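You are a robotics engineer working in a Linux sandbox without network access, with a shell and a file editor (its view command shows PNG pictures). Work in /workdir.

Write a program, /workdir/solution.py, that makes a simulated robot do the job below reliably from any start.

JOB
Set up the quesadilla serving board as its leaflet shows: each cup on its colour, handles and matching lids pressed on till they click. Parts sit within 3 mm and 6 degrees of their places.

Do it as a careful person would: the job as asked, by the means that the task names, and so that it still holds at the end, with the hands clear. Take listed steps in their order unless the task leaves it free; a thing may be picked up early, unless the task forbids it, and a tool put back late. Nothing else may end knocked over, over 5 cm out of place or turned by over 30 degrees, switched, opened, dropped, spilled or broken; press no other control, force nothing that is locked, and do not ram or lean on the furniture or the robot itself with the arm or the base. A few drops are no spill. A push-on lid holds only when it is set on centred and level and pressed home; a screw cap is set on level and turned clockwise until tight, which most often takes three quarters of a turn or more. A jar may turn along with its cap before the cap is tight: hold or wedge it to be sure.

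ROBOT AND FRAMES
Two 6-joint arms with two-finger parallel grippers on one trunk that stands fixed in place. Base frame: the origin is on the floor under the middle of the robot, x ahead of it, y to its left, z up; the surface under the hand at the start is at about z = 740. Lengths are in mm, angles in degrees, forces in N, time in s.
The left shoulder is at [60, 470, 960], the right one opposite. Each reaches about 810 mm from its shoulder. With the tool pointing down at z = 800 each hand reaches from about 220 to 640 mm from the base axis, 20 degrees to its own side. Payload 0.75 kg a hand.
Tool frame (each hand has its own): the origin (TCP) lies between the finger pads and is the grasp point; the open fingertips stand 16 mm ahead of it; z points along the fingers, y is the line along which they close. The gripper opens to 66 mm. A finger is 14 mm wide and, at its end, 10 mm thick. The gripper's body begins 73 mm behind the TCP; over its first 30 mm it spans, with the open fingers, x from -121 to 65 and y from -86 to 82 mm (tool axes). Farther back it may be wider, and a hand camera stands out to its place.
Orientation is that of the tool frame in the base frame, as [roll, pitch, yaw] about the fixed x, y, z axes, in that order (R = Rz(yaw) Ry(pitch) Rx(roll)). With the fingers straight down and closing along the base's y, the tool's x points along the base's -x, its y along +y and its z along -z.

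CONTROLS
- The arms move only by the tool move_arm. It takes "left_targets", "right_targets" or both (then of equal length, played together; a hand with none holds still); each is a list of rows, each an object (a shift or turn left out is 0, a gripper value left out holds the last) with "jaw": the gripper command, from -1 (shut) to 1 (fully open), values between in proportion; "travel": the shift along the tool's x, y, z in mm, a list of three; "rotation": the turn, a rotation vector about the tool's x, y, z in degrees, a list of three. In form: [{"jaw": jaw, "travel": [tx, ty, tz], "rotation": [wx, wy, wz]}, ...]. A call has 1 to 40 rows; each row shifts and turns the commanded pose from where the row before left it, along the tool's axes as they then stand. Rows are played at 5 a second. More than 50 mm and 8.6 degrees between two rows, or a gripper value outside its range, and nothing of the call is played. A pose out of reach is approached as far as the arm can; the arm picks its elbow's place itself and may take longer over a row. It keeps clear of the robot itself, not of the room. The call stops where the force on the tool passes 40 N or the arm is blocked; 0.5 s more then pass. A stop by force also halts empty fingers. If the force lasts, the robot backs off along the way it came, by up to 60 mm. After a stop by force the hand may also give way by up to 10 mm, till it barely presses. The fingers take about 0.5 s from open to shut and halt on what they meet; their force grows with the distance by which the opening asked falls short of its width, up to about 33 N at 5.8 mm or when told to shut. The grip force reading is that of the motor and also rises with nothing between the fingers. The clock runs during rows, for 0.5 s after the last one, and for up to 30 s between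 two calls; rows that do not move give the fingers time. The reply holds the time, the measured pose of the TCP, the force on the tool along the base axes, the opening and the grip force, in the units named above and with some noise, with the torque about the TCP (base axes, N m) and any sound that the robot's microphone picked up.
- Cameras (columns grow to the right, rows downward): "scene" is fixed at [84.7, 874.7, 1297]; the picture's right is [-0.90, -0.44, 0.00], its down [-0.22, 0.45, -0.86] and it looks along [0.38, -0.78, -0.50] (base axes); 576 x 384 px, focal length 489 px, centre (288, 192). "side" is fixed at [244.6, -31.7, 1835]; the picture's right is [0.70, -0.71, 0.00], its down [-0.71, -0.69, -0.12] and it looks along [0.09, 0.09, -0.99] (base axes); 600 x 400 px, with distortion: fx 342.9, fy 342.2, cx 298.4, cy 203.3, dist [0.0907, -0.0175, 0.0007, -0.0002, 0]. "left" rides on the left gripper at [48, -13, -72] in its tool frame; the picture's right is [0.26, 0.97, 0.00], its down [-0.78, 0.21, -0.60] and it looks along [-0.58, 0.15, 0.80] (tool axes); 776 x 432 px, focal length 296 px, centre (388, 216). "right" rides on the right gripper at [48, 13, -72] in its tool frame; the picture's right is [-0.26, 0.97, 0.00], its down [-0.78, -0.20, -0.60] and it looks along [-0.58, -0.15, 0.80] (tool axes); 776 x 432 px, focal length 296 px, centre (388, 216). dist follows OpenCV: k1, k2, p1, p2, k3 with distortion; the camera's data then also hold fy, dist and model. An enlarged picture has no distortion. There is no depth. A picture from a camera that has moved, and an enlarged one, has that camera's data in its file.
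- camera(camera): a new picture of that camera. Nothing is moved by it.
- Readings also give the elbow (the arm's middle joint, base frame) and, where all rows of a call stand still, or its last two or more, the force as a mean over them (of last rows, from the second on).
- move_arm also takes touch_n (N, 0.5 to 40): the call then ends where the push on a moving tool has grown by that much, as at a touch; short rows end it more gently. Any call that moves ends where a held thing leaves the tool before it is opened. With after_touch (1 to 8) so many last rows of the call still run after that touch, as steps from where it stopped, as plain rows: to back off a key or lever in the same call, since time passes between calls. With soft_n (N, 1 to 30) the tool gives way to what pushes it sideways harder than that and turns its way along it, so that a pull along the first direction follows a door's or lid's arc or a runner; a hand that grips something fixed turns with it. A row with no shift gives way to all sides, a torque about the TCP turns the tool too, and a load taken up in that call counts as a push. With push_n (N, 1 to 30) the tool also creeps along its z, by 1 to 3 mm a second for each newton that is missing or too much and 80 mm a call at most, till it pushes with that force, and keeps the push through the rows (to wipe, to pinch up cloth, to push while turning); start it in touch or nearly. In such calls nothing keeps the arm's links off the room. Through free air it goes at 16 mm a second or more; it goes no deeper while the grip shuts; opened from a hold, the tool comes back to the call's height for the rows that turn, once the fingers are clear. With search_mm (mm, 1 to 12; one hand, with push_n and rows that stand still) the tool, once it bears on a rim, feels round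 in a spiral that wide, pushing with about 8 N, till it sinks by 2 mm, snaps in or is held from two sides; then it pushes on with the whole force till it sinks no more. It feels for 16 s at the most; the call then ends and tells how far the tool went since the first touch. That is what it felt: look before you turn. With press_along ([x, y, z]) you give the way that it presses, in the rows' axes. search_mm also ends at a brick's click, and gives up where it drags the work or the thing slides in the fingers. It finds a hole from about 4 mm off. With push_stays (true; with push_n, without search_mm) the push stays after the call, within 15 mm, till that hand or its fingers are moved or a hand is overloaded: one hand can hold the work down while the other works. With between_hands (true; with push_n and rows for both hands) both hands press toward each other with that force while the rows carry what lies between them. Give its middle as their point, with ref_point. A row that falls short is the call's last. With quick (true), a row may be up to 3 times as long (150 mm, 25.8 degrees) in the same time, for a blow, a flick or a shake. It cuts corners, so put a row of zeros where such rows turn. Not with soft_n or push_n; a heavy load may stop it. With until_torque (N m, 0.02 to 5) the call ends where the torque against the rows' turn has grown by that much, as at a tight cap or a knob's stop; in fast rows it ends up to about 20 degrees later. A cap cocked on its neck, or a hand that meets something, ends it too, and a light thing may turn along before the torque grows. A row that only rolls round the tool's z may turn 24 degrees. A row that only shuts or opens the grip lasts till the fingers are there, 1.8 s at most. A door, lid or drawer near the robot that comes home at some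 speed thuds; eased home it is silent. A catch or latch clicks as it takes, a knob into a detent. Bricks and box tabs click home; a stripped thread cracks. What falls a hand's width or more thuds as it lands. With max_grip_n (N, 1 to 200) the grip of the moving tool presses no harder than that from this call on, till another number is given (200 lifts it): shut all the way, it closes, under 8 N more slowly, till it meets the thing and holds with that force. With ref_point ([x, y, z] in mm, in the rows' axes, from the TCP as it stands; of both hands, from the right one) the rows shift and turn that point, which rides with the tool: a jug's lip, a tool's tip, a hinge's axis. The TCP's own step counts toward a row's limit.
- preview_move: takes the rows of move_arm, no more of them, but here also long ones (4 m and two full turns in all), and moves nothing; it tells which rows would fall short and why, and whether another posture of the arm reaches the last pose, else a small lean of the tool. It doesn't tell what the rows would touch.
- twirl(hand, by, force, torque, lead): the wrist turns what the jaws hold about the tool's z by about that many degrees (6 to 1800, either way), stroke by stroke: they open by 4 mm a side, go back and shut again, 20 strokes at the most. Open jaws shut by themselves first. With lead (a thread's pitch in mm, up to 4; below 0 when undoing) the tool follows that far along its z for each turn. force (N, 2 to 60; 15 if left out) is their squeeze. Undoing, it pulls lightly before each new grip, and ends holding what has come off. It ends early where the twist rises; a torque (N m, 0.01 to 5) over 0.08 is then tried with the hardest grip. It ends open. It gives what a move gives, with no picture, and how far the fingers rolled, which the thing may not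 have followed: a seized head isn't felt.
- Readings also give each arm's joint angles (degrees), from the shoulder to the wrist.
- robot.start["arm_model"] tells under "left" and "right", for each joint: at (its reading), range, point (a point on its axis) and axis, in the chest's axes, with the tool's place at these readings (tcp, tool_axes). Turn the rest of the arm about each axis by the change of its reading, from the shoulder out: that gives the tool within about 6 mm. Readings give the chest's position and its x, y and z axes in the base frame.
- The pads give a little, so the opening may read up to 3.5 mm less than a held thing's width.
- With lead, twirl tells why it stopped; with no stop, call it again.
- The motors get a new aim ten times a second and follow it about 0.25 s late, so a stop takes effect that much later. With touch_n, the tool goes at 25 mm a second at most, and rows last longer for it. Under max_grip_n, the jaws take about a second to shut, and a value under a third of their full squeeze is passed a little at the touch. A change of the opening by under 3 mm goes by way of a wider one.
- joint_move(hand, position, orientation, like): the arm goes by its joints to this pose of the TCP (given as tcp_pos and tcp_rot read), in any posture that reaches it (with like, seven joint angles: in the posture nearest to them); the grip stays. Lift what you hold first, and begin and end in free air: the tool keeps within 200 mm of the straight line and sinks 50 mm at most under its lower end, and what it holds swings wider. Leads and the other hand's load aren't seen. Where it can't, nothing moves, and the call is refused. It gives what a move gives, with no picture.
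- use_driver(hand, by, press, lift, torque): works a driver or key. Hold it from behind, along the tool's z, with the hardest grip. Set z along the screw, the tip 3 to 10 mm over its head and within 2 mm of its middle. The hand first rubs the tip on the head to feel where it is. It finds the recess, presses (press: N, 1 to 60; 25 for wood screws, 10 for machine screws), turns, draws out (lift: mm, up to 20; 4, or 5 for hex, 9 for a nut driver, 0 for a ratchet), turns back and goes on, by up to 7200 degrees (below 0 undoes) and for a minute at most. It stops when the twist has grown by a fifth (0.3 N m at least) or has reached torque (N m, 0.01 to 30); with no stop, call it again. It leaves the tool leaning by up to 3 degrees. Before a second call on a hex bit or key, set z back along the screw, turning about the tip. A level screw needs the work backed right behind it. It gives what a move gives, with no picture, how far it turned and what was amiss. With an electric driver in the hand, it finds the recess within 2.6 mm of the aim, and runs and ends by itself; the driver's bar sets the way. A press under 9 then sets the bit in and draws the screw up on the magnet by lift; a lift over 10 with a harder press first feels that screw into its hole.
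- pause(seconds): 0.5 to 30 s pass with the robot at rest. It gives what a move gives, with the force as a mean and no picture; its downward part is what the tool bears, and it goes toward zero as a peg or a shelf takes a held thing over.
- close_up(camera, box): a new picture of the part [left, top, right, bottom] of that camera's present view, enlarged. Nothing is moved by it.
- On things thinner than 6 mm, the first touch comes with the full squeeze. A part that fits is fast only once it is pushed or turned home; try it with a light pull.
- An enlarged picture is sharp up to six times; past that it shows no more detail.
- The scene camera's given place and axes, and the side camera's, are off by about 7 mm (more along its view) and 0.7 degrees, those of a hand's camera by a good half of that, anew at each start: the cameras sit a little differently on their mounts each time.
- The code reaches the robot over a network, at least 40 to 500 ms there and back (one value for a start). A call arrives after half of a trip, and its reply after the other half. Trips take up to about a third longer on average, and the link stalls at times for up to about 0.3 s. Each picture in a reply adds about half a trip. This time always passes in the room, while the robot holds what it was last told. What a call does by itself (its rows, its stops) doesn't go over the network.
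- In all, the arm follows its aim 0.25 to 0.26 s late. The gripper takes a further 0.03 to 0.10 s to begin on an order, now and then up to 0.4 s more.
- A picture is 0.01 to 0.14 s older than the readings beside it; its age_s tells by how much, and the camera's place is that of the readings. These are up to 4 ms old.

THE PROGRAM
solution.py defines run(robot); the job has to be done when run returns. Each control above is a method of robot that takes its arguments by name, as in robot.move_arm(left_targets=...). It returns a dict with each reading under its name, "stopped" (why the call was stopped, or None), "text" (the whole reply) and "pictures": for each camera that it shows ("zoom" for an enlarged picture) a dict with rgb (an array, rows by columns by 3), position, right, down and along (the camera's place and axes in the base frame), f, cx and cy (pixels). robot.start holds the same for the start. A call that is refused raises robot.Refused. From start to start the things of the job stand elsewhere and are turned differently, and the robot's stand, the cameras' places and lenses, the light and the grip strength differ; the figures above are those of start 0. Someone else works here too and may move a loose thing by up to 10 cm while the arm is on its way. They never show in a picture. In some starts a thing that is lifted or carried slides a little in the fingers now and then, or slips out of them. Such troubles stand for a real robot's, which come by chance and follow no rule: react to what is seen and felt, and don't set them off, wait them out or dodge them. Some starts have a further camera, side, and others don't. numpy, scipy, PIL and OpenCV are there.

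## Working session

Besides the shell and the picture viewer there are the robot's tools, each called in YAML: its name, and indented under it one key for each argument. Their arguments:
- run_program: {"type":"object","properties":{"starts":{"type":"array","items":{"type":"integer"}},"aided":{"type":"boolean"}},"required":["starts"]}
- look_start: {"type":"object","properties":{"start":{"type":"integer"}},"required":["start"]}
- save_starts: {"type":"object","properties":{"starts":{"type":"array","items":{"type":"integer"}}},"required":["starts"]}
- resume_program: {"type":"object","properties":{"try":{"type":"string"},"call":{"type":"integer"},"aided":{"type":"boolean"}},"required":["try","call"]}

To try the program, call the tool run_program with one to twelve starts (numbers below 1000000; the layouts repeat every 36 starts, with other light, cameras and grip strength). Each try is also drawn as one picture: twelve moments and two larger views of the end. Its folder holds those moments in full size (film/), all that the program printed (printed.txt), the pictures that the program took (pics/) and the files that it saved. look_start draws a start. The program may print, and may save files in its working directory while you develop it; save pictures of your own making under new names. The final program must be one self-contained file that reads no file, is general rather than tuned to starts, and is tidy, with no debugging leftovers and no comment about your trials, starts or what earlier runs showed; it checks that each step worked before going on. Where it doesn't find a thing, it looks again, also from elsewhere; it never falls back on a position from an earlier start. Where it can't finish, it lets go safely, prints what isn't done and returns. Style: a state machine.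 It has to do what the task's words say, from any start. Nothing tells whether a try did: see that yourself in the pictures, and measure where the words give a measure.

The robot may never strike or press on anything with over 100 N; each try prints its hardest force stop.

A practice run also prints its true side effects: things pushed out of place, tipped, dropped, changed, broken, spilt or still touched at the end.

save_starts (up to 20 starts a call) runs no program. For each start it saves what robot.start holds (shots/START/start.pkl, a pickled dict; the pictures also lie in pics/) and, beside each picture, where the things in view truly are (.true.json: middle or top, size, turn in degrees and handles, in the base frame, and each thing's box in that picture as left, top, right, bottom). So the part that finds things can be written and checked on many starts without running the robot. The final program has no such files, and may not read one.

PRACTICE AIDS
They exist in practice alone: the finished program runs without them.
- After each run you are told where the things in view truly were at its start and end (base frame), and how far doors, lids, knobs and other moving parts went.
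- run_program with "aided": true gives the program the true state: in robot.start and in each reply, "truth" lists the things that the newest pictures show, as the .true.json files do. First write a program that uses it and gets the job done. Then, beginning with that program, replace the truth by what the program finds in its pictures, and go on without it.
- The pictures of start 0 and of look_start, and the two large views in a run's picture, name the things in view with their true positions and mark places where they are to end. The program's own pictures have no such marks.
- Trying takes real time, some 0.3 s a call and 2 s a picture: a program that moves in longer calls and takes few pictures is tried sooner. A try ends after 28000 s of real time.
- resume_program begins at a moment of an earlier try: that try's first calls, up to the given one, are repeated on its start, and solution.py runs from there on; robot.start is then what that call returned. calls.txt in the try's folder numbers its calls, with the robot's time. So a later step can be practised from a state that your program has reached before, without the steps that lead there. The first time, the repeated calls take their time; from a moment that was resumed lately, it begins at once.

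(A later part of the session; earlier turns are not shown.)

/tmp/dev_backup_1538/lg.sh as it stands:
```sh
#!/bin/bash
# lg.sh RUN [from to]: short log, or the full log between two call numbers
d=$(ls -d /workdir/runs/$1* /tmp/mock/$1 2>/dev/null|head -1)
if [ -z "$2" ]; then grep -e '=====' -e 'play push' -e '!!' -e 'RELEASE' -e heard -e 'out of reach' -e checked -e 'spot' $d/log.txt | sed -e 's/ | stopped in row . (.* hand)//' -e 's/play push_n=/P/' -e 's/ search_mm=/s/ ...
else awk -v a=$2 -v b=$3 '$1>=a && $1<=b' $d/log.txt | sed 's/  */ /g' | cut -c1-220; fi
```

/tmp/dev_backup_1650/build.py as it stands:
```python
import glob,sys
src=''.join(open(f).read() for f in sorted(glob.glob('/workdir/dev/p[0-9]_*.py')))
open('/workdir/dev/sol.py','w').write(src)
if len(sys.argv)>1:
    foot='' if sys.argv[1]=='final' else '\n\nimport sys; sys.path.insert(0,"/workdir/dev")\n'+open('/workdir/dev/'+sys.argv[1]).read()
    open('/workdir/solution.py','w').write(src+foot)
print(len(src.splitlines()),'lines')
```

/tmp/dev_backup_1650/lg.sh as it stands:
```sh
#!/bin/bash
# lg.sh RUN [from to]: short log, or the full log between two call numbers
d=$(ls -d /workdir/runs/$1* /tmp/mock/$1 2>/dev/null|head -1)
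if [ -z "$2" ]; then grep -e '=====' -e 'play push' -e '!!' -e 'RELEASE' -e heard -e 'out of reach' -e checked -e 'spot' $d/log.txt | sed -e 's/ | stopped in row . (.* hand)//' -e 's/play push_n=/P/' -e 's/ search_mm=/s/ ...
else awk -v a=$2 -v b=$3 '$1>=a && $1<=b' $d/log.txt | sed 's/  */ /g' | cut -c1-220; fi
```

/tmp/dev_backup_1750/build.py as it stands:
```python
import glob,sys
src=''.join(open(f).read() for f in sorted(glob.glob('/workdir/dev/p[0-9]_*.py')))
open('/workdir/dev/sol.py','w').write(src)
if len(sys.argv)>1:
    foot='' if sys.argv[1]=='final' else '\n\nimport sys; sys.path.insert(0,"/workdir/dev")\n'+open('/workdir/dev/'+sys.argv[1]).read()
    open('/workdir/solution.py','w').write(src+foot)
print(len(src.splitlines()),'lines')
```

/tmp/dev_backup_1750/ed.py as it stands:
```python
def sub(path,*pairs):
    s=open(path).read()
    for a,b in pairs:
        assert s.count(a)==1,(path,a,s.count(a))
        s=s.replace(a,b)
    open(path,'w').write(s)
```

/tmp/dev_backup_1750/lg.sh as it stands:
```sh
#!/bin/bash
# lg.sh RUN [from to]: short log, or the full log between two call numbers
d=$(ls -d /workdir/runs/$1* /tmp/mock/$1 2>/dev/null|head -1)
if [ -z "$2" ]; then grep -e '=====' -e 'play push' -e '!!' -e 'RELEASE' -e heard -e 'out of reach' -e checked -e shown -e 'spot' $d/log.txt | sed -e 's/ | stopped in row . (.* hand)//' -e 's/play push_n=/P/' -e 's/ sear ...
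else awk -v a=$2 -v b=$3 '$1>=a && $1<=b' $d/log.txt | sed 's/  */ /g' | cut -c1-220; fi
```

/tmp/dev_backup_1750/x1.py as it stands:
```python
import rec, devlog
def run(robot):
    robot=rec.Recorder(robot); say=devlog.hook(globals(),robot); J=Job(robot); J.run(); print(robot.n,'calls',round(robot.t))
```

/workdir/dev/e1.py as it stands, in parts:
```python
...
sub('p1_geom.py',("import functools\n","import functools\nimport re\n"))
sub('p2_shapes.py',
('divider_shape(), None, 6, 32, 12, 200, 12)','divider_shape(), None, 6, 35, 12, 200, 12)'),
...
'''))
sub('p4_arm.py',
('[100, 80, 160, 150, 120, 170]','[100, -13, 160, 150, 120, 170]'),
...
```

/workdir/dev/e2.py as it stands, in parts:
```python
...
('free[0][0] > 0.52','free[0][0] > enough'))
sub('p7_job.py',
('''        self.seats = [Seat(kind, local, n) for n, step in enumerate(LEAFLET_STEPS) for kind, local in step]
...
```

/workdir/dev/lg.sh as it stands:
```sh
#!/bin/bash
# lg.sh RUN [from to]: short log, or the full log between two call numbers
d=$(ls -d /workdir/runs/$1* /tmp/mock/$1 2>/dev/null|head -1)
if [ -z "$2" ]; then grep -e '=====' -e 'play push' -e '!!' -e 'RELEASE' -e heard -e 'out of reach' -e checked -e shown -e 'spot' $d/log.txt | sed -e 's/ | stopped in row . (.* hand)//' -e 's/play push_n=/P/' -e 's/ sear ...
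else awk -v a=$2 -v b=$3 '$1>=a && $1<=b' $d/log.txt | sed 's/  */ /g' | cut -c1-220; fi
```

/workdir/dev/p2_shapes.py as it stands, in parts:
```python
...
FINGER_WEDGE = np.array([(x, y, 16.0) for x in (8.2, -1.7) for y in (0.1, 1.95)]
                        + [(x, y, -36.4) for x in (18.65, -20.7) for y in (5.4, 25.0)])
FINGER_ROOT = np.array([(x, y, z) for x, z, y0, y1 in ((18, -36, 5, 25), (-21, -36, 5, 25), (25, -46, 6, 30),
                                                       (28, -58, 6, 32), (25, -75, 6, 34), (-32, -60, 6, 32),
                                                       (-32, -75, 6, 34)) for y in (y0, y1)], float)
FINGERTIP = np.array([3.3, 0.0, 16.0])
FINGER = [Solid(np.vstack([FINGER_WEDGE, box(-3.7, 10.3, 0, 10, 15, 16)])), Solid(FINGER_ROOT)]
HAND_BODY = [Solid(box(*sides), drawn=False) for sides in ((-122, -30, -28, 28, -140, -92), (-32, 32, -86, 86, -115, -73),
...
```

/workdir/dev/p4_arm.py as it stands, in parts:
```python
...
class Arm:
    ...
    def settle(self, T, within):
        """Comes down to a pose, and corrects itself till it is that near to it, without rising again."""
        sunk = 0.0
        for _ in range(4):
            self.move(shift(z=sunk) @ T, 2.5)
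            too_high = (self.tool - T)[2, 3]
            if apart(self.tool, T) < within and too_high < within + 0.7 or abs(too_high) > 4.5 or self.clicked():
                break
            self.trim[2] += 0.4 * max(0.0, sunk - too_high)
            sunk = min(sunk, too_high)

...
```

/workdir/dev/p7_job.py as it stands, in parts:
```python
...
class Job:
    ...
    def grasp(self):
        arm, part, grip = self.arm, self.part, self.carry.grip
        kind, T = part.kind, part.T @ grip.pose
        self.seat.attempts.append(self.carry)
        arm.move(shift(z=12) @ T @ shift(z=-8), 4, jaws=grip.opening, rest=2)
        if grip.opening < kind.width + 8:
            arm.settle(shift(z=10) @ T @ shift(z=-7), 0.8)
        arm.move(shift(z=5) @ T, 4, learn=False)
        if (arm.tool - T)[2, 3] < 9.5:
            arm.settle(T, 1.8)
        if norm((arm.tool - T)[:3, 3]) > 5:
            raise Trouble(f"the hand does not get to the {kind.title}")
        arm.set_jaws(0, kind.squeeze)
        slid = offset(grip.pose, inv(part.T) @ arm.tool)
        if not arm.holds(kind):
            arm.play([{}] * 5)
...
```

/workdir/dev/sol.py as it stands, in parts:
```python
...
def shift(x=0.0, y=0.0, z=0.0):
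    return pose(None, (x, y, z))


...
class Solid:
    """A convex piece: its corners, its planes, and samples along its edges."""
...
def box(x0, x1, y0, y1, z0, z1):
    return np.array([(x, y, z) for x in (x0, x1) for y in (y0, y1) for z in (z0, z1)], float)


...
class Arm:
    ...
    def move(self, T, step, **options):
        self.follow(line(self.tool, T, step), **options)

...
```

```bash
cd /workdir/dev; bash lg.sh 15_1 | awk '$1>640' | cut -c1-140; bash lg.sh 15_1 745 756
```

```text
641 P7s3.0 [336.4 -66.5 818.9] op 6.6 F [0 0 0] 
643 !! INSERT: the spoon does not go down into its place
655 shown spoon [-0.2 0.1 0.2 0.9 1.0 0.1]
668 P3 [342.9 -77.6 804.7] op 6.6 F [0 0 0] 
668 -- RELEASE height 0.2 off [ 0.0 -0.1]
683 checked spoon [ 0.0 -0.1 0.0 0.1 0.0 -0.3] ok 
683 ===== quesadilla from [529.2 323.1 742.4] to [-10.5 0.0] left cost 1.6 lean 0 open 25
702 -- RELEASE height 0.2 off [-0.1 0.8]
709 checked quesadilla [0.0 0.8 0.1 0.2 0.0 0.1] ok 
709 !! CHOOSE: no way found to bring a quesadilla to its place
710 !! CHOOSE: no way found to bring a quesadilla to its place
711 !! CHOOSE: no way found to bring a quesadilla to its place
712 !! CHOOSE: no way found to bring a quesadilla to its place
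713 !! CHOOSE: no way found to bring a quesadilla to its place
714 !! CHOOSE: no way found to bring a quesadilla to its place
715 !! CHOOSE: no way found to bring a quesadilla to its place
716 !! CHOOSE: no way found to bring a quesadilla to its place
717 ===== quesadilla from [610.9 174.1 739.9] to [-68.5 0.0] left cost 4.8 lean 16 open 25
739 -- RELEASE height 0.8 off [-0.9 0.6]
746 checked quesadilla [ 0.3 0.1 0.1 0.2 0.0 -0.2] ok 
746 ===== quesadilla from [664.1 256.0 739.6] to [-85.0 -72.0] RELAY left cost 7.9 lean 32 open 39
755 !! GRASP: the hand does not get to the quesadilla
759 ===== quesadilla from [664.0 255.9 740.1] to [-85.0 -72.0] RELAY left cost 7.9 lean 32 open 39
782 -- RELEASE height 1.0 off [-1.6 3.3]
789 checked quesadilla [-3.4 -1.3 0.1 0.1 0.0 -0.2] - 
789 ===== quesadilla from [329.4 116.3 764.0] to [-97.5 0.0] left cost 4.1 lean 0 open 25
806 -- RELEASE height 0.7 off [-0.3 0.8]
813 checked quesadilla [-0.6 -0.1 0.0 0.0 -0.0 -0.0] - 
813 ===== quesadilla from [330.5 113.5 763.9] to [-97.5 0.0] left cost 4.1 lean 0 open 25
832 -- RELEASE height 0.6 off [ 0.1 -0.1]
839 checked quesadilla [ 0.3 -0.0 0.1 0.1 0.0 0.2] ok 
843 checked spoon [ 0.0 -0.1 0.0 0.1 -0.1 -0.4] ok 
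843 checked spoon [ 0.0 -0.2 0.1 -0.0 0.0 0.2] ok 
843 checked spoon [ 0.0 0.1 -0.1 0.8 -0.3 2.7] ok 
847 checked quesadilla [ 0.3 -0.1 0.1 -0.0 -0.0 0.1] ok 
847 checked quesadilla [ 0.3 0.0 0.1 -0.0 0.0 -0.3] ok 
847 checked quesadilla [-0.1 1.0 0.1 0.3 0.0 0.0] ok 
847 !! Not done: a quesadilla is not in its place.
745 move l 19 [416.4 68.6 877.1] err [1.0 1.0 0.8] 0.5 Fz 0 op 66.0 
746 fit 270 board sup 0.77 seen 630 share 0.78 d [-0.1 -0.1 -0.1 0.0 -0.0 0.0] at [404.1 29.1 763.9]
746 fit 271 quesadilla sup 0.92 seen 341 share 0.87 d [ 0.3 0.1 0.1 0.2 0.0 -0.2] at [403.2 97.7 764.0]
746 checked quesadilla [ 0.3 0.1 0.1 0.2 0.0 -0.2] ok 
746 ===== quesadilla from [664.1 256.0 739.6] to [-85.0 -72.0] RELAY left cost 7.9 lean 32 open 39
747 move l 31 [661.7 264.2 867.8] err [ 0.1 0.5 -0.0] 0.3 Fz 0 op 66.0 
748 fit 272 quesadilla sup 0.69 seen 203 share 1.00 d [-0.1 0.0 -1.9 -0.0 0.0 -0.2] at [664.0 255.9 740.1]
749 move l 4 [659.3 272.3 819.2] err [ 0.2 -0.6 3.7] 0.3 Fz 0 op 66.0 
750 fit 273 quesadilla sup 0.65 seen 398 share 1.00 d [-0.0 0.0 -1.9 -0.0 -0.0 0.0] at [664.0 255.9 740.1]
750 -- GRASP
751 move l 4 [660.7 267.2 808.7] err [ 0.4 -1.1 0.8] 0.2 Fz 0 op 39.4 
752 move l 4 [661.9 263.1 795.0] err [-1.7 1.1 -3.2] 0.5 Fz 0 op 39.4 
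753 move l 2 [661.9 263.1 790.0] err [-1.9 1.2 -3.4] 0.4 Fz 0 op 39.4 
754 move l 1 [661.9 263.1 786.5] err [ 3.0 -0.2 4.8] 0.6 Fz 0 op 39.4 
755 move l 3 [661.9 263.1 786.5] err [-1.9 0.2 -3.2] 0.4 Fz 0 op 39.4 
755 !! GRASP: the hand does not get to the quesadilla
755 -- RECOVER
```

```bash
cd /workdir/dev; cat > e.py <<'EOF'
from ed import sub
sub('p2_shapes.py',('FINGER = [Solid(np.vstack([FINGER_WEDGE, box(-3.7, 10.3, 0, 10, 15, 16)])), Solid(FINGER_ROOT)]',
 'FINGER = [Solid(box(-3.7, 10.3, 0, 10, -4, 16)), Solid(FINGER_WEDGE), Solid(FINGER_ROOT)]'))
sub('p7_job.py',("arm.move(shift(z=5) @ T, 4, learn=False)","arm.move(shift(z=5) @ T, 4)"))
EOF
python e.py; python build.py x1.py; export OMP_NUM_THREADS=1; (timeout 500 python mock.py 8 > /tmp/m3.txt 2>&1 & timeout 500 python mock.py 15 'seed=1,slides={21:(2,6,3)}' > /tmp/m15.txt 2>&1; wait); tail -12 /tmp/m3.txt | cut -c1-200; tail -12 /tmp/m15.txt | cut -c1-200
```

```text
1851 lines
238 INSERT: the divider does not go down into its place
626 GRASP: the hand does not get to the quesadilla
start 8 {} ['white lid 1.0', 'green lid 1.8'] 696 calls 84s
   mock 883 HIT quesadilla by held divider
   mock 883 HIT quesadilla by left hand
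   mock 883 HIT quesadilla by held divider
   mock 883 HIT quesadilla by left hand
   mock 883 HIT quesadilla by held divider
   mock 883 HIT quesadilla by left hand
   mock 883 HIT quesadilla by held divider
   mock 883 HIT quesadilla by left hand
950 Not done: a quesadilla is not in its place.
950 Not done: a quesadilla is not in its place.
950 Not done: a quesadilla is not in its place.
start 15 {'seed': 1, 'slides': {21: (2, 6, 3)}} ['divider 19.0', 'quesadilla 27.4', 'quesadilla 28.9'] 951 calls 116s
```

```bash
cd /workdir/dev; bash lg.sh 8_0 615 627 | cut -c1-150;  bash lg.sh 8_0 | grep -A4 "===== .* lid" | cut -c1-120; uniq -f3 /tmp/m15.txt | head -12;  bash lg.sh 15_1 | awk '$1>700' | cut -c1-140 | head -30
```

```text
615 move l 4 [387.9 122.1 881.3] err [-1.0 1.1 -3.2] 0.3 Fz 0 op 66.0 
615 -- CHECK
616 fit 224 board sup 0.76 seen 509 share 0.66 d [-0.1 0.1 -0.1 -0.0 -0.0 -0.0] at [423.9 83.2 763.9]
617 move l 18 [436.2 93.8 877.4] err [-0.6 -0.6 -1.3] 0.3 Fz 0 op 66.0 
618 fit 225 board sup 0.65 seen 570 share 0.71 d [ 0.1 0.2 -0.1 -0.0 -0.0 0.0] at [424.1 83.1 763.9]
618 fit 226 quesadilla sup 0.93 seen 338 share 0.87 d [ 1.2 0.4 0.1 0.1 -0.0 -0.1] at [423.9 123.0 763.9]
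618 checked quesadilla [ 1.2 0.4 0.1 0.1 -0.0 -0.1] ok 
618 ===== quesadilla from [600.3 284.6 742.5] to [-68.5 0.0] left cost 3.5 lean 8 open 25
619 move l 17 [565.7 284.7 861.2] err [1.2 0.4 1.4] 0.6 Fz 0 op 66.0 
620 fit 227 quesadilla sup 0.79 seen 207 share 1.00 d [-0.1 -0.6 1.5 -0.1 -0.0 -0.1] at [600.2 284.0 743.5]
621 move l 4 [599.7 284.0 828.7] err [-0.3 0.1 0.5] 0.4 Fz 0 op 66.0 
622 fit 228 quesadilla sup 0.77 seen 366 share 0.89 d [-0.0 0.1 1.6 -0.0 -0.0 0.0] at [600.2 284.0 743.6]
622 -- GRASP
623 move l 4 [601.1 284.1 816.9] err [2.2 0.3 1.0] 0.7 Fz 0 op 25.0 
624 move l 4 [602.2 284.1 802.0] err [ 2.1 -1.1 2.4] 1.0 Fz 0 op 25.0 
625 move l 4 [602.2 284.1 797.0] err [-1.4 -1.4 -2.0] 0.7 Fz 0 op 25.0 
626 move l 2 [602.2 284.1 794.9] err [-2.3 1.4 -3.0] 0.1 Fz 0 op 25.0 
626 !! GRASP: the hand does not get to the quesadilla
626 -- RECOVER
378 ===== red lid from [ 450.9 -226.2 738.9] to [ 54.0 -63.0] right cost 0.4 lean 8 open 34
399 P14s3.0 [361.7 26.8 810.4] op 15.0 F [0 0 0] heard: snap
399 -- RELEASE height 0.5 off [-0.2 0.4]
404 checked red lid [ 0.7 -1.2 0.0 -0.0 0.0 150.0] ok 
404 ===== white lid from [ 307.9 -328.4 739.5] to [54.0 0.0] right cost 2.4 lean 16 open 34
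425 P14s3.0 [424.7 28.5 811.2] op 15.0 F [0 0 0] heard: snap
425 -- RELEASE height -0.5 off [ 0.1 -0.4]
430 checked white lid [-2.1 0.6 0.2 0.0 -0.0 30.0] ok 
430 ===== green lid from [ 602.4 -175.6 739.1] to [54.0 63.0] right cost 3.3 lean 24 open 34
450 P14s3.0 [487.7 29.7 811.3] op 15.0 F [0 0 0] heard: snap
450 -- RELEASE height -0.4 off [-0.3 -0.5]
455 checked green lid [-2.2 2.9 0.1 0.0 -0.0 90.0] ok 
455 ===== spoon from [366.8 355.5 743.9] to [105.0 63.0] left cost 3.3 lean 32 open 31
375 INSERT: the red lid did not click
439 GRASP: the hand does not get to the green lid
   mock 587 SLIDE quesadilla 2 6 3
   mock 614 HIT quesadilla by left hand
   mock 615 HIT quesadilla by held divider
   mock 615 HIT quesadilla by left hand
   mock 615 HIT quesadilla by held divider
615 GRASP: the fingers missed the quesadilla
632 GRASP: the hand does not get to the quesadilla
   mock 652 HIT quesadilla by held quesadilla
   mock 654 HIT divider by held quesadilla
   mock 654 HIT quesadilla by held quesadilla
711 -- RELEASE height 2.0 off [-0.3 0.1]
718 checked quesadilla [ 0.6 2.6 0.3 -0.4 -0.0 -0.9] ok 
718 ===== quesadilla from [643.1 83.1 739.5] to [-97.5 0.0] left cost 15.8 lean 48 open 47
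739 -- RELEASE height 0.8 off [-0.2 -0.4]
746 checked quesadilla [-1.0 1.6 -0.1 0.1 0.0 -0.2] ok 
750 spot quesadilla 
754 spot quesadilla 
758 spot quesadilla 
762 spot quesadilla 
766 spot quesadilla 
770 spot quesadilla 
774 spot quesadilla 
778 spot quesadilla 
785 spot quesadilla 
789 spot quesadilla 
793 spot quesadilla 
797 spot quesadilla 
801 spot quesadilla 
805 spot quesadilla 
809 spot quesadilla 
813 spot quesadilla 
817 spot quesadilla 
821 spot quesadilla 
825 spot quesadilla 
829 spot quesadilla 
833 spot quesadilla 
837 spot quesadilla 
844 spot quesadilla 
848 spot quesadilla 
852 spot quesadilla 
```

```bash
cd /workdir/dev; bash lg.sh 15_1 584 616 | cut -c1-150; sed -n 150,200p mock.py | cut -c1-260
```

```text
584 play max_grip_n=15 [532.1 322.5 796.1] op 13.8 grip 0 F [0 0 0] 
585 move l 3 [532.1 322.5 804.1] err [-2.7 -0.1 0.0] 0.5 Fz 0 op 13.8 
586 move l 5 [532.1 322.5 841.1] err [2.6 0.4 3.8] 0.2 Fz 0 op 13.8 
586 -- ALIGN
587 move l 15 [406.8 39.7 895.3] err [ 1.2 -0.6 -0.2] 0.3 Fz 0 op 13.8 
588 fit 199 quesadilla sup 0.61 seen 134 share 0.63 d [-1.2 -0.3 -0.8 0.3 0.8 -0.4] at [403.9 38.8 841.5]
588 fit 200 quesadilla sup 0.80 seen 122 share 0.59 d [-5.2 -0.0 -4.7 0.0 4.0 0.0] at [399.8 39.0 837.7]
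588 fit 201 board sup 0.83 seen 419 share 0.60 d [ 0.2 -0.2 0.0 -0.0 -0.0 0.1] at [404.1 29.0 764.0]
589 move l 4 [407.8 39.6 866.7] err [1.1 0.1 2.5] 0.1 Fz 0 op 13.8 
590 fit 202 quesadilla sup 0.84 seen 122 share 0.58 d [ 0.1 -0.0 0.1 0.0 -0.0 0.0] at [405.1 39.5 811.7]
590 fit 203 quesadilla sup 0.77 seen 123 share 0.59 d [-0.0 -0.0 0.2 0.1 0.4 0.0] at [405.0 39.5 811.8]
590 fit 204 board sup 0.80 seen 434 share 0.58 d [ 0.0 0.1 -0.0 -0.0 -0.0 0.0] at [404.1 29.0 764.0]
591 move l 3 [407.8 39.6 861.6] err [ 0.9 0.1 -0.8] 0.2 Fz 0 op 13.8 
591 -- INSERT
592 move l 1 [407.8 39.6 858.6] err [-0.5 -0.4 -0.7] 0.2 Fz 0 op 13.8 
593 move l 11 [407.8 39.6 825.6] err [-1.9 0.5 -1.9] 0.6 Fz 0 op 13.8 
594 fit 205 quesadilla sup 0.94 seen 122 share 0.58 d [ 0.3 -0.0 -0.1 0.1 -0.2 0.0] at [402.1 40.4 765.9]
594 fit 206 quesadilla sup 0.93 seen 122 share 0.58 d [ 0.5 -0.0 -0.4 0.0 0.3 -0.0] at [402.3 40.4 765.7]
594 fit 207 board sup 0.77 seen 262 share 0.37 d [-0.0 -0.0 0.0 -0.0 0.0 0.0] at [404.1 29.0 764.0]
595 move l 1 [407.7 39.6 822.8] err [-0.1 2.9 -0.0] 0.8 Fz 0 op 13.8 
596 move l 2 [407.7 39.6 822.8] err [0.8 0.8 0.1] 0.6 Fz 0 op 13.8 
597 move l 2 [407.7 39.6 822.8] err [ 1.4 -1.9 0.4] 0.2 Fz 0 op 13.8 
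598 move l 1 [407.7 39.6 822.8] err [ 0.9 -2.6 2.5] 0.3 Fz 0 op 13.8 
598 -- RELEASE height 3.5 off [ 1.0 -3.0]
599 play max_grip_n=200.0 [408.6 37.0 825.3] op 19.5 grip 0 F [0 0 0] 
599 -- WITHDRAW
600 move l 3 [408.6 37.0 833.3] err [-1.1 0.5 -0.9] 0.2 Fz 0 op 19.5 
601 move l 4 [408.6 37.0 857.3] err [-1.0 0.1 -1.3] 0.3 Fz 0 op 19.5 
602 move l 4 [375.4 36.6 893.3] err [ 1.0 1.4 -2.6] 0.5 Fz 0 op 66.0 
602 -- CHECK
603 fit 208 board sup 0.70 seen 463 share 0.64 d [-0.1 0.0 -0.1 -0.0 -0.0 -0.0] at [404.1 29.0 763.9]
604 move l 16 [408.5 21.5 881.1] err [ 1.7 -1.6 1.3] 0.5 Fz 0 op 66.0 
605 fit 209 board sup 0.65 seen 423 share 0.58 d [-0.1 -0.0 -0.1 -0.0 0.0 0.0] at [404.1 29.1 763.9]
605 fit 210 quesadilla sup 0.93 seen 281 share 0.73 d [ 1.5 -2.9 0.0 0.1 -0.0 0.0] at [405.4 36.7 764.0]
605 checked quesadilla [ 1.5 -2.9 0.0 0.1 -0.0 0.0] NOT OK 
605 ===== quesadilla from [405.4 36.7 764.0] to [-10.5 0.0] left cost 2.9 lean 0 open 25
606 move l 16 [378.8 36.0 887.0] err [-0.5 1.9 -1.2] 0.2 Fz 0 op 66.0 
607 fit 211 board sup 0.79 seen 465 share 0.64 d [ 0.1 -0.0 -0.1 -0.0 -0.0 -0.0] at [404.1 29.0 763.9]
607 fit 212 quesadilla sup 0.94 seen 133 share 0.70 d [ 0.0 0.0 0.0 0.0 -0.0 0.0] at [405.4 36.7 764.0]
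608 move l 4 [408.7 36.7 849.0] err [ 0.9 1.3 -1.4] 0.2 Fz 0 op 66.0 
609 fit 213 board sup 0.81 seen 870 share 0.60 d [ 0.0 0.0 -0.0 -0.0 -0.0 -0.0] at [404.1 29.0 764.0]
609 fit 214 quesadilla sup 0.95 seen 250 share 0.64 d [-0.0 -0.0 0.0 0.0 0.0 -0.0] at [405.4 36.7 764.0]
609 -- GRASP
610 move l 3 [408.7 36.7 837.0] err [-0.5 1.0 -2.5] 0.4 Fz 0 op 25.0 
611 move l 4 [408.7 36.7 822.0] err [-0.6 1.8 -1.6] 0.7 Fz 0 op 25.0 
612 move l 2 [408.7 36.7 817.0] err [-1.8 2.0 -3.7] 1.0 Fz 0 op 25.0 
613 move l 2 [408.7 36.7 813.2] err [-1.1 -1.0 0.8] 0.8 Fz 0 op 25.0 
614 play max_grip_n=15 [407.8 25.0 813.9] op 4.8 grip 0 F [0 0 0] 
615 !! GRASP: the fingers missed the quesadilla
615 -- RECOVER
            o=s.load[h]; searched=False
            for _ in range(80):
                z=s.true(h)[2,3]; s.q[h]=inverse(h,shift(z=-(4 if push_n>10 and o and o.inside else 1))@forward(h,s.q[h])); s.comply(h)
                if s.true(h)[2,3]>z-.05:
                    near=[P for P in s.seats(o.kind) if apart(P,o.T)<4] if search_mm and not o.inside and not searched else []; searched=True
                    if not near or s.rng.random()<.2: break
                    s.q[h]=inverse(h,shift(*(near[0]-o.T)[:2,3])@forward(h,s.q[h]))
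            stopped='sank' if search_mm and o and o.inside else None
            for g in HANDS: s.cmd[g]=forward(g,s.q[g]+(Arm.EASY if stopped and g==h else 0))
        if 'touch_n' in k:
            stopped='touch'
            for g in HANDS: s.cmd[g]=forward(g,s.q[g]+(Arm.EASY if g==h else 0))
        if s.lifts in s.moves and not s.load[h] and len(rows)>9: s.shove(s.moves.pop(s.lifts))
        r=s.reply(stopped); r['text']+='\nout of reach'*bool(short); return r
    def shove(s,name):
        os_=[o for o in s.objs if o.kind.name==name and (o is s.board or o.T[2,3]<745)]
        if not os_: return
        o=os_[s.rng.integers(len(os_))]; riders=[x for x in s.objs[2:] if o.kind in (BOARD,RACK) and o.kind.shape.solids[0].depth(apply(inv(o.T),[[*x.T[:2,3],750]]))[0]<0]
        for i in range(300):
            a=s.rng.uniform(0,6.3); r=s.rng.uniform(40,100)*(1-i/320); P=shift(r*np.cos(a),r*np.sin(a))@o.T@turn(2,s.rng.normal()*8)
            if s.roomy(o.kind,P,12,o,*riders) and 270<P[0,3]<680:
                for x in riders: x.T=P@inv(o.T)@x.T
                o.T=P; s.note('MOVED',o.kind.title,round(r)); return
    def joint_move(s,hand,position,orientation,like=None):
        s.n+=1; s.cmd[hand]=pose(Rotation.from_euler('xyz',orientation,degrees=True).as_matrix(),position); s.step(hand); return s.reply()
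    def pause(s,seconds): s.n+=1; return s.reply()
    def camera(s,camera):
        s.n+=1; h=camera; F=s.true(h)@s.cal[h].mount; eye=F[:3,3]; D=s.rays@F[:3,:3].T.astype('f4')
        with np.errstate(divide='ignore'): depth=np.where(D[...,2]<-1e-3,(740-eye[2])/D[...,2],1e5).astype('f4')
        X=eye+D*depth[...,None]; table=(X[...,0]>215)&(X[...,0]<900)&(abs(X[...,1])<750)
        im=np.where(table[...,None],np.float32([235,190,138]),np.float32([120,130,160])); depth[~table]=1e5; L=unit(np.array([.3,.4,1]))
        items=[(o,o.kind.shape.solids,o.T) for o in s.objs]+[(None,fingers(round(s.op[g])).solids+(HAND_BODY if g!=h else []),s.true(g)) for g in HANDS]
        for o,solids,T in items:
            e=apply(inv(T),eye)
            for x in solids:
                C=apply(inv(F)@T,x.corners)
                if C[:,2].max()<5: continue
                uv=C[:,:2]/np.maximum(C[:,2:],1)*296+(388,216); a=np.clip(uv.min(0)-2,0,(776,432)).astype(int); b=np.clip(uv.max(0)+2,0,(776,432)).astype(int)
                if (b<=a).any(): continue
                w=np.s_[a[1]:b[1],a[0]:b[0]]; ray=D[w].reshape(-1,3)@T[:3,:3].astype('f4'); N=x.planes[:,:3].astype('f4'); st=(N@e+x.planes[:,3]).astype('f4')
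                sl=ray@N.T; sl[sl==0]=1e-9; t=-st/sl; en=np.where(sl<0,t,0); i=en.argmax(1); en=en.max(1); hit=(en<np.where(sl>0,t,1e5).min(1))&(en<depth[w].ravel())&(en>0)
                if hit.any():
                    n=N[i[hit]]; c=paint(o,e+ray[hit]*en[hit,None],n,ray[hit]) if o else np.float32([40,38,38])
                    m=hit.reshape(depth[w].shape); im[w][m]=c*(.72+.28*(n@T[:3,:3].T@L))[:,None]; depth[w][m]=en[hit]
        im=np.clip(cv2.GaussianBlur(im,(0,0),.8)+s.rng.normal(size=im.shape)*2,0,255).astype('u1'); R=forward(h,s.q[h])@nominal_mount(h)
        r=s.reply(); r['pictures']={h:dict(rgb=im,position=R[:3,3],right=R[:3,0],down=R[:3,1],along=R[:3,2],f=296,cx=388,cy=216)}; return r
    def verdict(s):
        bad=[]
        for st in LEAFLET_STEPS:
            for k,l in st:
                P=s.board.T@l; o=min((o for o in s.objs if o.kind is k),key=lambda o:norm((o.T-P)[:3,3]))
```

```bash
cd /workdir/dev; cat > e.py <<'EOF'
from ed import sub
sub('p4_arm.py',("        sunk = 0.0\n        for _ in range(4):","        sunk = 0.0\n        for _ in range(6):"))
EOF
python e.py; python build.py x1.py; df -h /workdir | tail -1; du -sh /workdir/runs/019_start3
```

```text
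1851 lines
/dev/vda        252G  2.8G   79G   4% /
195M	/workdir/runs/019_start3
```

run_program:
  starts: [7,8,10,11,12,16,17,18,19,3,15,0]
  aided: true

```text
start 7: the program ran to its end; ended at 1356 s after 692 calls; force stops 0; side effects: none; picture: runs/020_start7/film.png
truly, at the start (base frame, mm): serving board middle [388.0, 127.0, 757.0], turned -87.0 degrees; divider middle [413.0, 448.0, 769.0], turned -93.0 degrees; divider middle [412.0, 418.0, 769.0], turned -93.0 degrees; divider middle [410.0, 388.0, 769.0], turned -93.0 degrees; divider middle [408.0, 358.0, 769.0], turned -93.0 degrees; divider middle [407.0, 328.0, 769.0], turned -93.0 degrees; dip spoon middle [333.0, 442.0, 786.0], turned -93.0 degrees; dip spoon middle [330.0, 392.0, 786.0], turned -93.0 degrees; dip spoon middle [327.0, 342.0, 786.0], turned -93.0 degrees; toasted quesadilla middle [565.0, 441.0, 770.0], turned -90.0 degrees; toasted quesadilla middle [564.0, 407.0, 770.0], turned -90.0 degrees; toasted quesadilla middle [564.0, 373.0, 770.0], turned -90.0 degrees; toasted quesadilla middle [648.0, 362.0, 766.0], turned -177.0 degrees; salsa cup middle [488.0, -141.0, 757.0], turned 32.0 degrees; sour cream cup middle [581.0, -22.0, 757.0], turned -6.0 degrees; guacamole cup middle [306.0, -132.0, 757.0], turned -131.0 degrees
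truly, at the end (base frame, mm): serving board middle [388.0, 127.0, 757.0], turned -87.0 degrees; divider middle [387.0, 123.0, 775.0], turned -87.0 degrees; divider middle [386.0, 152.0, 775.0], turned -87.0 degrees; divider middle [385.0, 181.0, 775.0], turned -87.0 degrees; divider middle [382.0, 210.0, 775.0], turned -86.0 degrees; divider middle [380.0, 239.0, 775.0], turned -87.0 degrees; dip spoon middle [331.0, 19.0, 790.0], turned -86.0 degrees; dip spoon middle [394.0, 22.0, 790.0], turned -86.0 degrees; dip spoon middle [457.0, 26.0, 790.0], turned -86.0 degrees; toasted quesadilla middle [386.0, 137.0, 790.0], turned -86.0 degrees; toasted quesadilla middle [383.0, 167.0, 790.0], turned -86.0 degrees; toasted quesadilla middle [382.0, 196.0, 790.0], turned -86.0 degrees; toasted quesadilla middle [381.0, 224.0, 790.0], turned 94.0 degrees; salsa cup middle [329.0, 70.0, 772.0], turned 36.0 degrees; sour cream cup middle [391.0, 75.0, 772.0], turned -32.0 degrees; guacamole cup middle [454.0, 78.0, 772.0], turned -68.0 degrees
646 GRASP: the hand does not get to the quesadilla
692 692 calls 1577

start 8: the program ran to its end; ended at 1910 s after 974 calls; force stops 0; side effects: none; picture: runs/020_start8/film.png
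truly, at the start (base frame, mm): serving board middle [424.0, 83.0, 757.0], turned -88.0 degrees; divider middle [448.0, 414.0, 769.0], turned -91.0 degrees; divider middle [447.0, 384.0, 769.0], turned -91.0 degrees; divider middle [447.0, 354.0, 769.0], turned -91.0 degrees; divider middle [447.0, 324.0, 769.0], turned -91.0 degrees; divider middle [446.0, 294.0, 769.0], turned -91.0 degrees; dip spoon middle [367.0, 405.0, 786.0], turned -91.0 degrees; dip spoon middle [367.0, 355.0, 786.0], turned -91.0 degrees; dip spoon middle [367.0, 305.0, 786.0], turned -91.0 degrees; toasted quesadilla middle [598.0, 438.0, 766.0], turned 93.0 degrees; toasted quesadilla middle [685.0, 321.0, 766.0], turned -12.0 degrees; toasted quesadilla middle [600.0, 318.0, 770.0], turned -90.0 degrees; toasted quesadilla middle [600.0, 284.0, 770.0], turned -90.0 degrees; salsa cup middle [502.0, -141.0, 757.0], turned -126.0 degrees; sour cream cup middle [654.0, 78.0, 757.0], turned 120.0 degrees; guacamole cup middle [373.0, -135.0, 757.0], turned 174.0 degrees
truly, at the end (base frame, mm): serving board middle [422.0, 86.0, 757.0], turned -88.0 degrees; divider middle [423.0, 82.0, 775.0], turned -88.0 degrees; divider middle [422.0, 111.0, 775.0], turned -88.0 degrees; divider middle [421.0, 140.0, 775.0], turned -88.0 degrees; divider middle [420.0, 169.0, 775.0], turned -88.0 degrees; divider middle [418.0, 199.0, 775.0], turned -88.0 degrees; dip spoon middle [426.0, -19.0, 790.0], turned -88.0 degrees; dip spoon middle [489.0, -17.0, 790.0], turned -88.0 degrees; dip spoon middle [362.0, -20.0, 790.0], turned -87.0 degrees; toasted quesadilla middle [425.0, 94.0, 790.0], turned 92.0 degrees; toasted quesadilla middle [419.0, 155.0, 790.0], turned 92.0 degrees; toasted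 quesadilla middle [419.0, 122.0, 790.0], turned -87.0 degrees; toasted quesadilla middle [418.0, 182.0, 790.0], turned -88.0 degrees; salsa cup middle [361.0, 30.0, 772.0], turned -97.0 degrees; sour cream cup middle [425.0, 33.0, 772.0], turned 127.0 degrees; guacamole cup middle [488.0, 35.0, 772.0], turned -124.0 degrees
294 ALIGN: the white cup seems to have moved in the fingers
315 INSERT: the white cup does not go down into its place
511 INSERT: the spoon seems to have moved in the fingers
773 GRASP: the hand does not get to the quesadilla
786 GRASP: the hand does not get to the quesadilla
799 GRASP: the hand does not get to the quesadilla
812 GRASP: the hand does not get to the quesadilla
830 GRASP: the hand does not get to the quesadilla
845 GRASP: the hand does not get to the quesadilla
966 CHOOSE: no way found to bring a quesadilla to its place
967 CHOOSE: no way found to bring a quesadilla to its place
968 CHOOSE: no way found to bring a quesadilla to its place
969 CHOOSE: no way found to bring a quesadilla to its place
970 CHOOSE: no way found to bring a quesadilla to its place
971 Not done: a quesadilla is not in its place.
971 Not done: a quesadilla is not in its place.
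974 974 calls 2366

start 10: the simulator could not run this start; take another

start 11: the program ran to its end; ended at 2300 s after 953 calls; force stops 0; side effects: none; picture: runs/020_start11/film.png
truly, at the start (base frame, mm): serving board middle [379.0, 26.0, 757.0], turned -92.0 degrees; divider middle [393.0, 347.0, 769.0], turned -89.0 degrees; divider middle [394.0, 317.0, 769.0], turned -89.0 degrees; divider middle [394.0, 287.0, 769.0], turned -89.0 degrees; divider middle [395.0, 257.0, 769.0], turned -89.0 degrees; divider middle [395.0, 227.0, 769.0], turned -89.0 degrees; dip spoon middle [313.0, 335.0, 786.0], turned -89.0 degrees; dip spoon middle [314.0, 285.0, 786.0], turned -89.0 degrees; dip spoon middle [315.0, 235.0, 786.0], turned -89.0 degrees; toasted quesadilla middle [590.0, 129.0, 766.0], turned 163.0 degrees; toasted quesadilla middle [544.0, 139.0, 766.0], turned -2.0 degrees; toasted quesadilla middle [477.0, 312.0, 766.0], turned -175.0 degrees; toasted quesadilla middle [641.0, 280.0, 766.0], turned -7.0 degrees; salsa cup middle [681.0, -189.0, 757.0], turned -114.0 degrees; sour cream cup middle [562.0, -254.0, 757.0], turned -4.0 degrees; guacamole cup middle [321.0, -221.0, 757.0], turned -166.0 degrees
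truly, at the end (base frame, mm): serving board middle [378.0, 27.0, 757.0], turned -92.0 degrees; divider middle [379.0, 52.0, 775.0], turned -91.0 degrees; divider middle [379.0, 81.0, 775.0], turned -92.0 degrees; divider middle [381.0, 110.0, 775.0], turned -91.0 degrees; divider middle [382.0, 138.0, 775.0], turned -92.0 degrees; divider middle [379.0, 22.0, 775.0], turned -92.0 degrees; dip spoon middle [439.0, -81.0, 790.0], turned -92.0 degrees; dip spoon middle [312.0, -77.0, 790.0], turned -92.0 degrees; dip spoon middle [376.0, -79.0, 790.0], turned -91.0 degrees; toasted quesadilla middle [381.0, 124.0, 790.0], turned -91.0 degrees; toasted quesadilla middle [378.0, 67.0, 790.0], turned 88.0 degrees; toasted quesadilla middle [377.0, 36.0, 790.0], turned -91.0 degrees; toasted quesadilla middle [357.0, 91.0, 790.0], turned 88.0 degrees; salsa cup middle [314.0, -25.0, 772.0], turned -128.0 degrees; sour cream cup middle [377.0, -26.0, 772.0], turned 10.0 degrees; guacamole cup middle [440.0, -28.0, 772.0], turned 118.0 degrees
189 INSERT: the divider does not go down into its place
289 GRASP: the right arm did not get there: stopped in row 6 (right hand): the held thing left the tool; the commanded pose is now the measured one
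716 GRASP: the fingers missed the quesadilla
744 INSERT: the quesadilla seems to have moved in the fingers
767 INSERT: the quesadilla does not go down into its place
793 INSERT: the quesadilla does not go down into its place
816 INSERT: the quesadilla does not go down into its place
839 INSERT: the quesadilla does not go down into its place
952 Not done: a quesadilla is not in its place.
953 953 calls 2380

start 12: the simulator could not run this start; take another

start 16: the program ran to its end; ended at 1803 s after 871 calls; force stops 0; side effects: none; picture: runs/020_start16/film.png
truly, at the start (base frame, mm): serving board middle [387.0, 12.0, 757.0], turned -88.0 degrees; divider middle [382.0, 328.0, 769.0], turned -98.0 degrees; divider middle [378.0, 298.0, 769.0], turned -98.0 degrees; divider middle [374.0, 268.0, 769.0], turned -98.0 degrees; divider middle [370.0, 239.0, 769.0], turned -98.0 degrees; divider middle [366.0, 209.0, 769.0], turned -98.0 degrees; dip spoon middle [301.0, 329.0, 786.0], turned -98.0 degrees; dip spoon middle [295.0, 279.0, 786.0], turned -98.0 degrees; dip spoon middle [288.0, 229.0, 786.0], turned -98.0 degrees; toasted quesadilla middle [550.0, 336.0, 770.0], turned -90.0 degrees; toasted quesadilla middle [459.0, 337.0, 766.0], turned 176.0 degrees; toasted quesadilla middle [672.0, 329.0, 766.0], turned 68.0 degrees; toasted quesadilla middle [550.0, 234.0, 770.0], turned -90.0 degrees; salsa cup middle [404.0, -234.0, 757.0], turned 86.0 degrees; sour cream cup middle [505.0, -374.0, 757.0], turned -100.0 degrees; guacamole cup middle [315.0, -214.0, 757.0], turned 16.0 degrees
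truly, at the end (base frame, mm): serving board middle [388.0, 12.0, 757.0], turned -88.0 degrees; divider middle [386.0, 37.0, 775.0], turned -88.0 degrees; divider middle [387.0, 65.0, 775.0], turned -88.0 degrees; divider middle [386.0, 94.0, 775.0], turned -88.0 degrees; divider middle [384.0, 124.0, 775.0], turned -88.0 degrees; divider middle [388.0, 8.0, 775.0], turned -88.0 degrees; dip spoon middle [453.0, -91.0, 790.0], turned -88.0 degrees; dip spoon middle [390.0, -93.0, 790.0], turned -88.0 degrees; dip spoon middle [328.0, -95.0, 790.0], turned -88.0 degrees; toasted quesadilla middle [385.0, 22.0, 790.0], turned -88.0 degrees; toasted quesadilla middle [385.0, 50.0, 790.0], turned -88.0 degrees; toasted quesadilla middle [672.0, 329.0, 766.0], turned 68.0 degrees; toasted quesadilla middle [384.0, 80.0, 790.0], turned -88.0 degrees; salsa cup middle [327.0, -43.0, 772.0], turned 117.0 degrees; sour cream cup middle [390.0, -41.0, 772.0], turned -69.0 degrees; guacamole cup middle [453.0, -39.0, 772.0], turned -56.0 degrees
437 INSERT: the spoon does not go down into its place
735 APPROACH: the quesadilla is not where it was
870 Not done: a quesadilla is not in its place.
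871 871 calls 1792

start 17: the program ran to its end; ended at 1629 s after 803 calls; force stops 0; side effects: none; picture: runs/020_start17/film.png
truly, at the start (base frame, mm): serving board middle [376.0, 32.0, 757.0], turned -88.0 degrees; divider middle [391.0, 361.0, 769.0], turned -84.0 degrees; divider middle [394.0, 331.0, 769.0], turned -84.0 degrees; divider middle [397.0, 301.0, 769.0], turned -84.0 degrees; divider middle [400.0, 271.0, 769.0], turned -84.0 degrees; divider middle [403.0, 241.0, 769.0], turned -84.0 degrees; dip spoon middle [312.0, 343.0, 786.0], turned -84.0 degrees; dip spoon middle [317.0, 293.0, 786.0], turned -84.0 degrees; dip spoon middle [322.0, 243.0, 786.0], turned -84.0 degrees; toasted quesadilla middle [525.0, 342.0, 770.0], turned -94.0 degrees; toasted quesadilla middle [658.0, 328.0, 766.0], turned -151.0 degrees; toasted quesadilla middle [521.0, 274.0, 770.0], turned -94.0 degrees; toasted quesadilla middle [582.0, 72.0, 766.0], turned -174.0 degrees; salsa cup middle [594.0, -352.0, 757.0], turned -109.0 degrees; sour cream cup middle [435.0, -218.0, 757.0], turned 6.0 degrees; guacamole cup middle [509.0, -301.0, 757.0], turned -124.0 degrees
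truly, at the end (base frame, mm): serving board middle [376.0, 32.0, 757.0], turned -88.0 degrees; divider middle [372.0, 144.0, 775.0], turned -88.0 degrees; divider middle [376.0, 28.0, 775.0], turned -88.0 degrees; divider middle [376.0, 57.0, 775.0], turned -88.0 degrees; divider middle [375.0, 86.0, 775.0], turned -88.0 degrees; divider middle [373.0, 115.0, 775.0], turned -88.0 degrees; dip spoon middle [443.0, -70.0, 790.0], turned -86.0 degrees; dip spoon middle [316.0, -75.0, 790.0], turned -87.0 degrees; dip spoon middle [380.0, -72.0, 790.0], turned -87.0 degrees; toasted quesadilla middle [375.0, 42.0, 790.0], turned -88.0 degrees; toasted quesadilla middle [373.0, 101.0, 790.0], turned -87.0 degrees; toasted quesadilla middle [375.0, 72.0, 790.0], turned -88.0 degrees; toasted quesadilla middle [372.0, 129.0, 790.0], turned 93.0 degrees; salsa cup middle [314.0, -23.0, 772.0], turned -32.0 degrees; sour cream cup middle [378.0, -21.0, 772.0], turned 22.0 degrees; guacamole cup middle [441.0, -19.0, 772.0], turned -47.0 degrees
192 INSERT: the divider does not go down into its place
803 803 calls 1755

start 18: the simulator could not run this start; take another

start 19: the simulator could not run this start; take another

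start 3: the program did not end by itself; ended at 97 s after 52 calls; force stops 0; side effects: none; picture: runs/020_start3/film.png
truly, at the start (base frame, mm): serving board middle [395.0, -80.0, 757.0], turned -90.0 degrees; divider middle [392.0, 251.0, 769.0], turned -87.0 degrees; divider middle [394.0, 221.0, 769.0], turned -87.0 degrees; divider middle [396.0, 191.0, 769.0], turned -87.0 degrees; divider middle [397.0, 161.0, 769.0], turned -87.0 degrees; divider middle [399.0, 131.0, 769.0], turned -87.0 degrees; dip spoon middle [313.0, 236.0, 786.0], turned -87.0 degrees; dip spoon middle [316.0, 186.0, 786.0], turned -87.0 degrees; dip spoon middle [319.0, 136.0, 786.0], turned -87.0 degrees; toasted quesadilla middle [570.0, -40.0, 766.0], turned -28.0 degrees; toasted quesadilla middle [663.0, 225.0, 766.0], turned -140.0 degrees; toasted quesadilla middle [515.0, 173.0, 770.0], turned -95.0 degrees; toasted quesadilla middle [587.0, 60.0, 766.0], turned -62.0 degrees; salsa cup middle [459.0, -341.0, 757.0], turned 105.0 degrees; sour cream cup middle [595.0, -172.0, 757.0], turned -111.0 degrees; guacamole cup middle [305.0, -281.0, 757.0], turned -7.0 degrees
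truly, at the end (base frame, mm): serving board middle [395.0, -80.0, 757.0], turned -90.0 degrees; divider middle [392.0, 251.0, 769.0], turned -87.0 degrees; divider middle [394.0, 221.0, 769.0], turned -87.0 degrees; divider middle [396.0, 191.0, 769.0], turned -87.0 degrees; divider middle [397.0, 161.0, 769.0], turned -87.0 degrees; divider middle [399.0, 131.0, 769.0], turned -87.0 degrees; dip spoon middle [313.0, 236.0, 786.0], turned -87.0 degrees; dip spoon middle [316.0, 186.0, 786.0], turned -87.0 degrees; dip spoon middle [319.0, 136.0, 786.0], turned -87.0 degrees; toasted quesadilla middle [570.0, -40.0, 766.0], turned -28.0 degrees; toasted quesadilla middle [663.0, 225.0, 766.0], turned -140.0 degrees; toasted quesadilla middle [515.0, 173.0, 770.0], turned -95.0 degrees; toasted quesadilla middle [587.0, 60.0, 766.0], turned -62.0 degrees; salsa cup middle [459.0, -341.0, 757.0], turned 105.0 degrees; sour cream cup middle [595.0, -172.0, 757.0], turned -111.0 degrees; guacamole cup middle [305.0, -281.0, 757.0], turned -7.0 degrees

start 15: the simulator could not run this start; take another

start 0: the program ran to its end; ended at 2358 s after 973 calls; force stops 0; side effects: none; picture: runs/020_start0/film.png
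truly, at the start (base frame, mm): serving board middle [411.0, 115.0, 757.0], turned -90.0 degrees; divider middle [377.0, 463.0, 769.0], turned -87.0 degrees; divider middle [379.0, 434.0, 769.0], turned -87.0 degrees; divider middle [380.0, 404.0, 769.0], turned -87.0 degrees; divider middle [382.0, 374.0, 769.0], turned -87.0 degrees; divider middle [384.0, 344.0, 769.0], turned -87.0 degrees; dip spoon middle [298.0, 449.0, 786.0], turned -87.0 degrees; dip spoon middle [301.0, 399.0, 786.0], turned -87.0 degrees; dip spoon middle [303.0, 349.0, 786.0], turned -87.0 degrees; toasted quesadilla middle [582.0, 441.0, 770.0], turned -100.0 degrees; toasted quesadilla middle [576.0, 408.0, 770.0], turned -100.0 degrees; toasted quesadilla middle [569.0, 374.0, 770.0], turned -100.0 degrees; toasted quesadilla middle [632.0, 104.0, 766.0], turned 169.0 degrees; salsa cup middle [529.0, -165.0, 757.0], turned -138.0 degrees; sour cream cup middle [424.0, -180.0, 757.0], turned 140.0 degrees; guacamole cup middle [301.0, -278.0, 757.0], turned 14.0 degrees
truly, at the end (base frame, mm): serving board middle [412.0, 115.0, 757.0], turned -90.0 degrees; divider middle [412.0, 199.0, 775.0], turned -90.0 degrees; divider middle [412.0, 228.0, 775.0], turned -90.0 degrees; divider middle [413.0, 169.0, 775.0], turned -91.0 degrees; divider middle [412.0, 140.0, 775.0], turned -90.0 degrees; divider middle [412.0, 111.0, 775.0], turned -90.0 degrees; dip spoon middle [474.0, 9.0, 790.0], turned -90.0 degrees; dip spoon middle [348.0, 10.0, 790.0], turned -90.0 degrees; dip spoon middle [412.0, 10.0, 790.0], turned -90.0 degrees; toasted quesadilla middle [411.0, 154.0, 790.0], turned -89.0 degrees; toasted quesadilla middle [415.0, 183.0, 790.0], turned -91.0 degrees; toasted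 quesadilla middle [410.0, 127.0, 790.0], turned -90.0 degrees; toasted quesadilla middle [405.0, 212.0, 790.0], turned 91.0 degrees; salsa cup middle [349.0, 62.0, 772.0], turned -105.0 degrees; sour cream cup middle [412.0, 62.0, 772.0], turned 81.0 degrees; guacamole cup middle [475.0, 61.0, 772.0], turned -62.0 degrees
557 GRASP: the left arm did not get there: stopped in row 6 (left hand): the held thing left the tool; the commanded pose is now the measured one
847 GRASP: the hand does not get to the quesadilla
860 GRASP: the hand does not get to the quesadilla
972 Not done: a quesadilla is not in its place.
973 973 calls 2392
```

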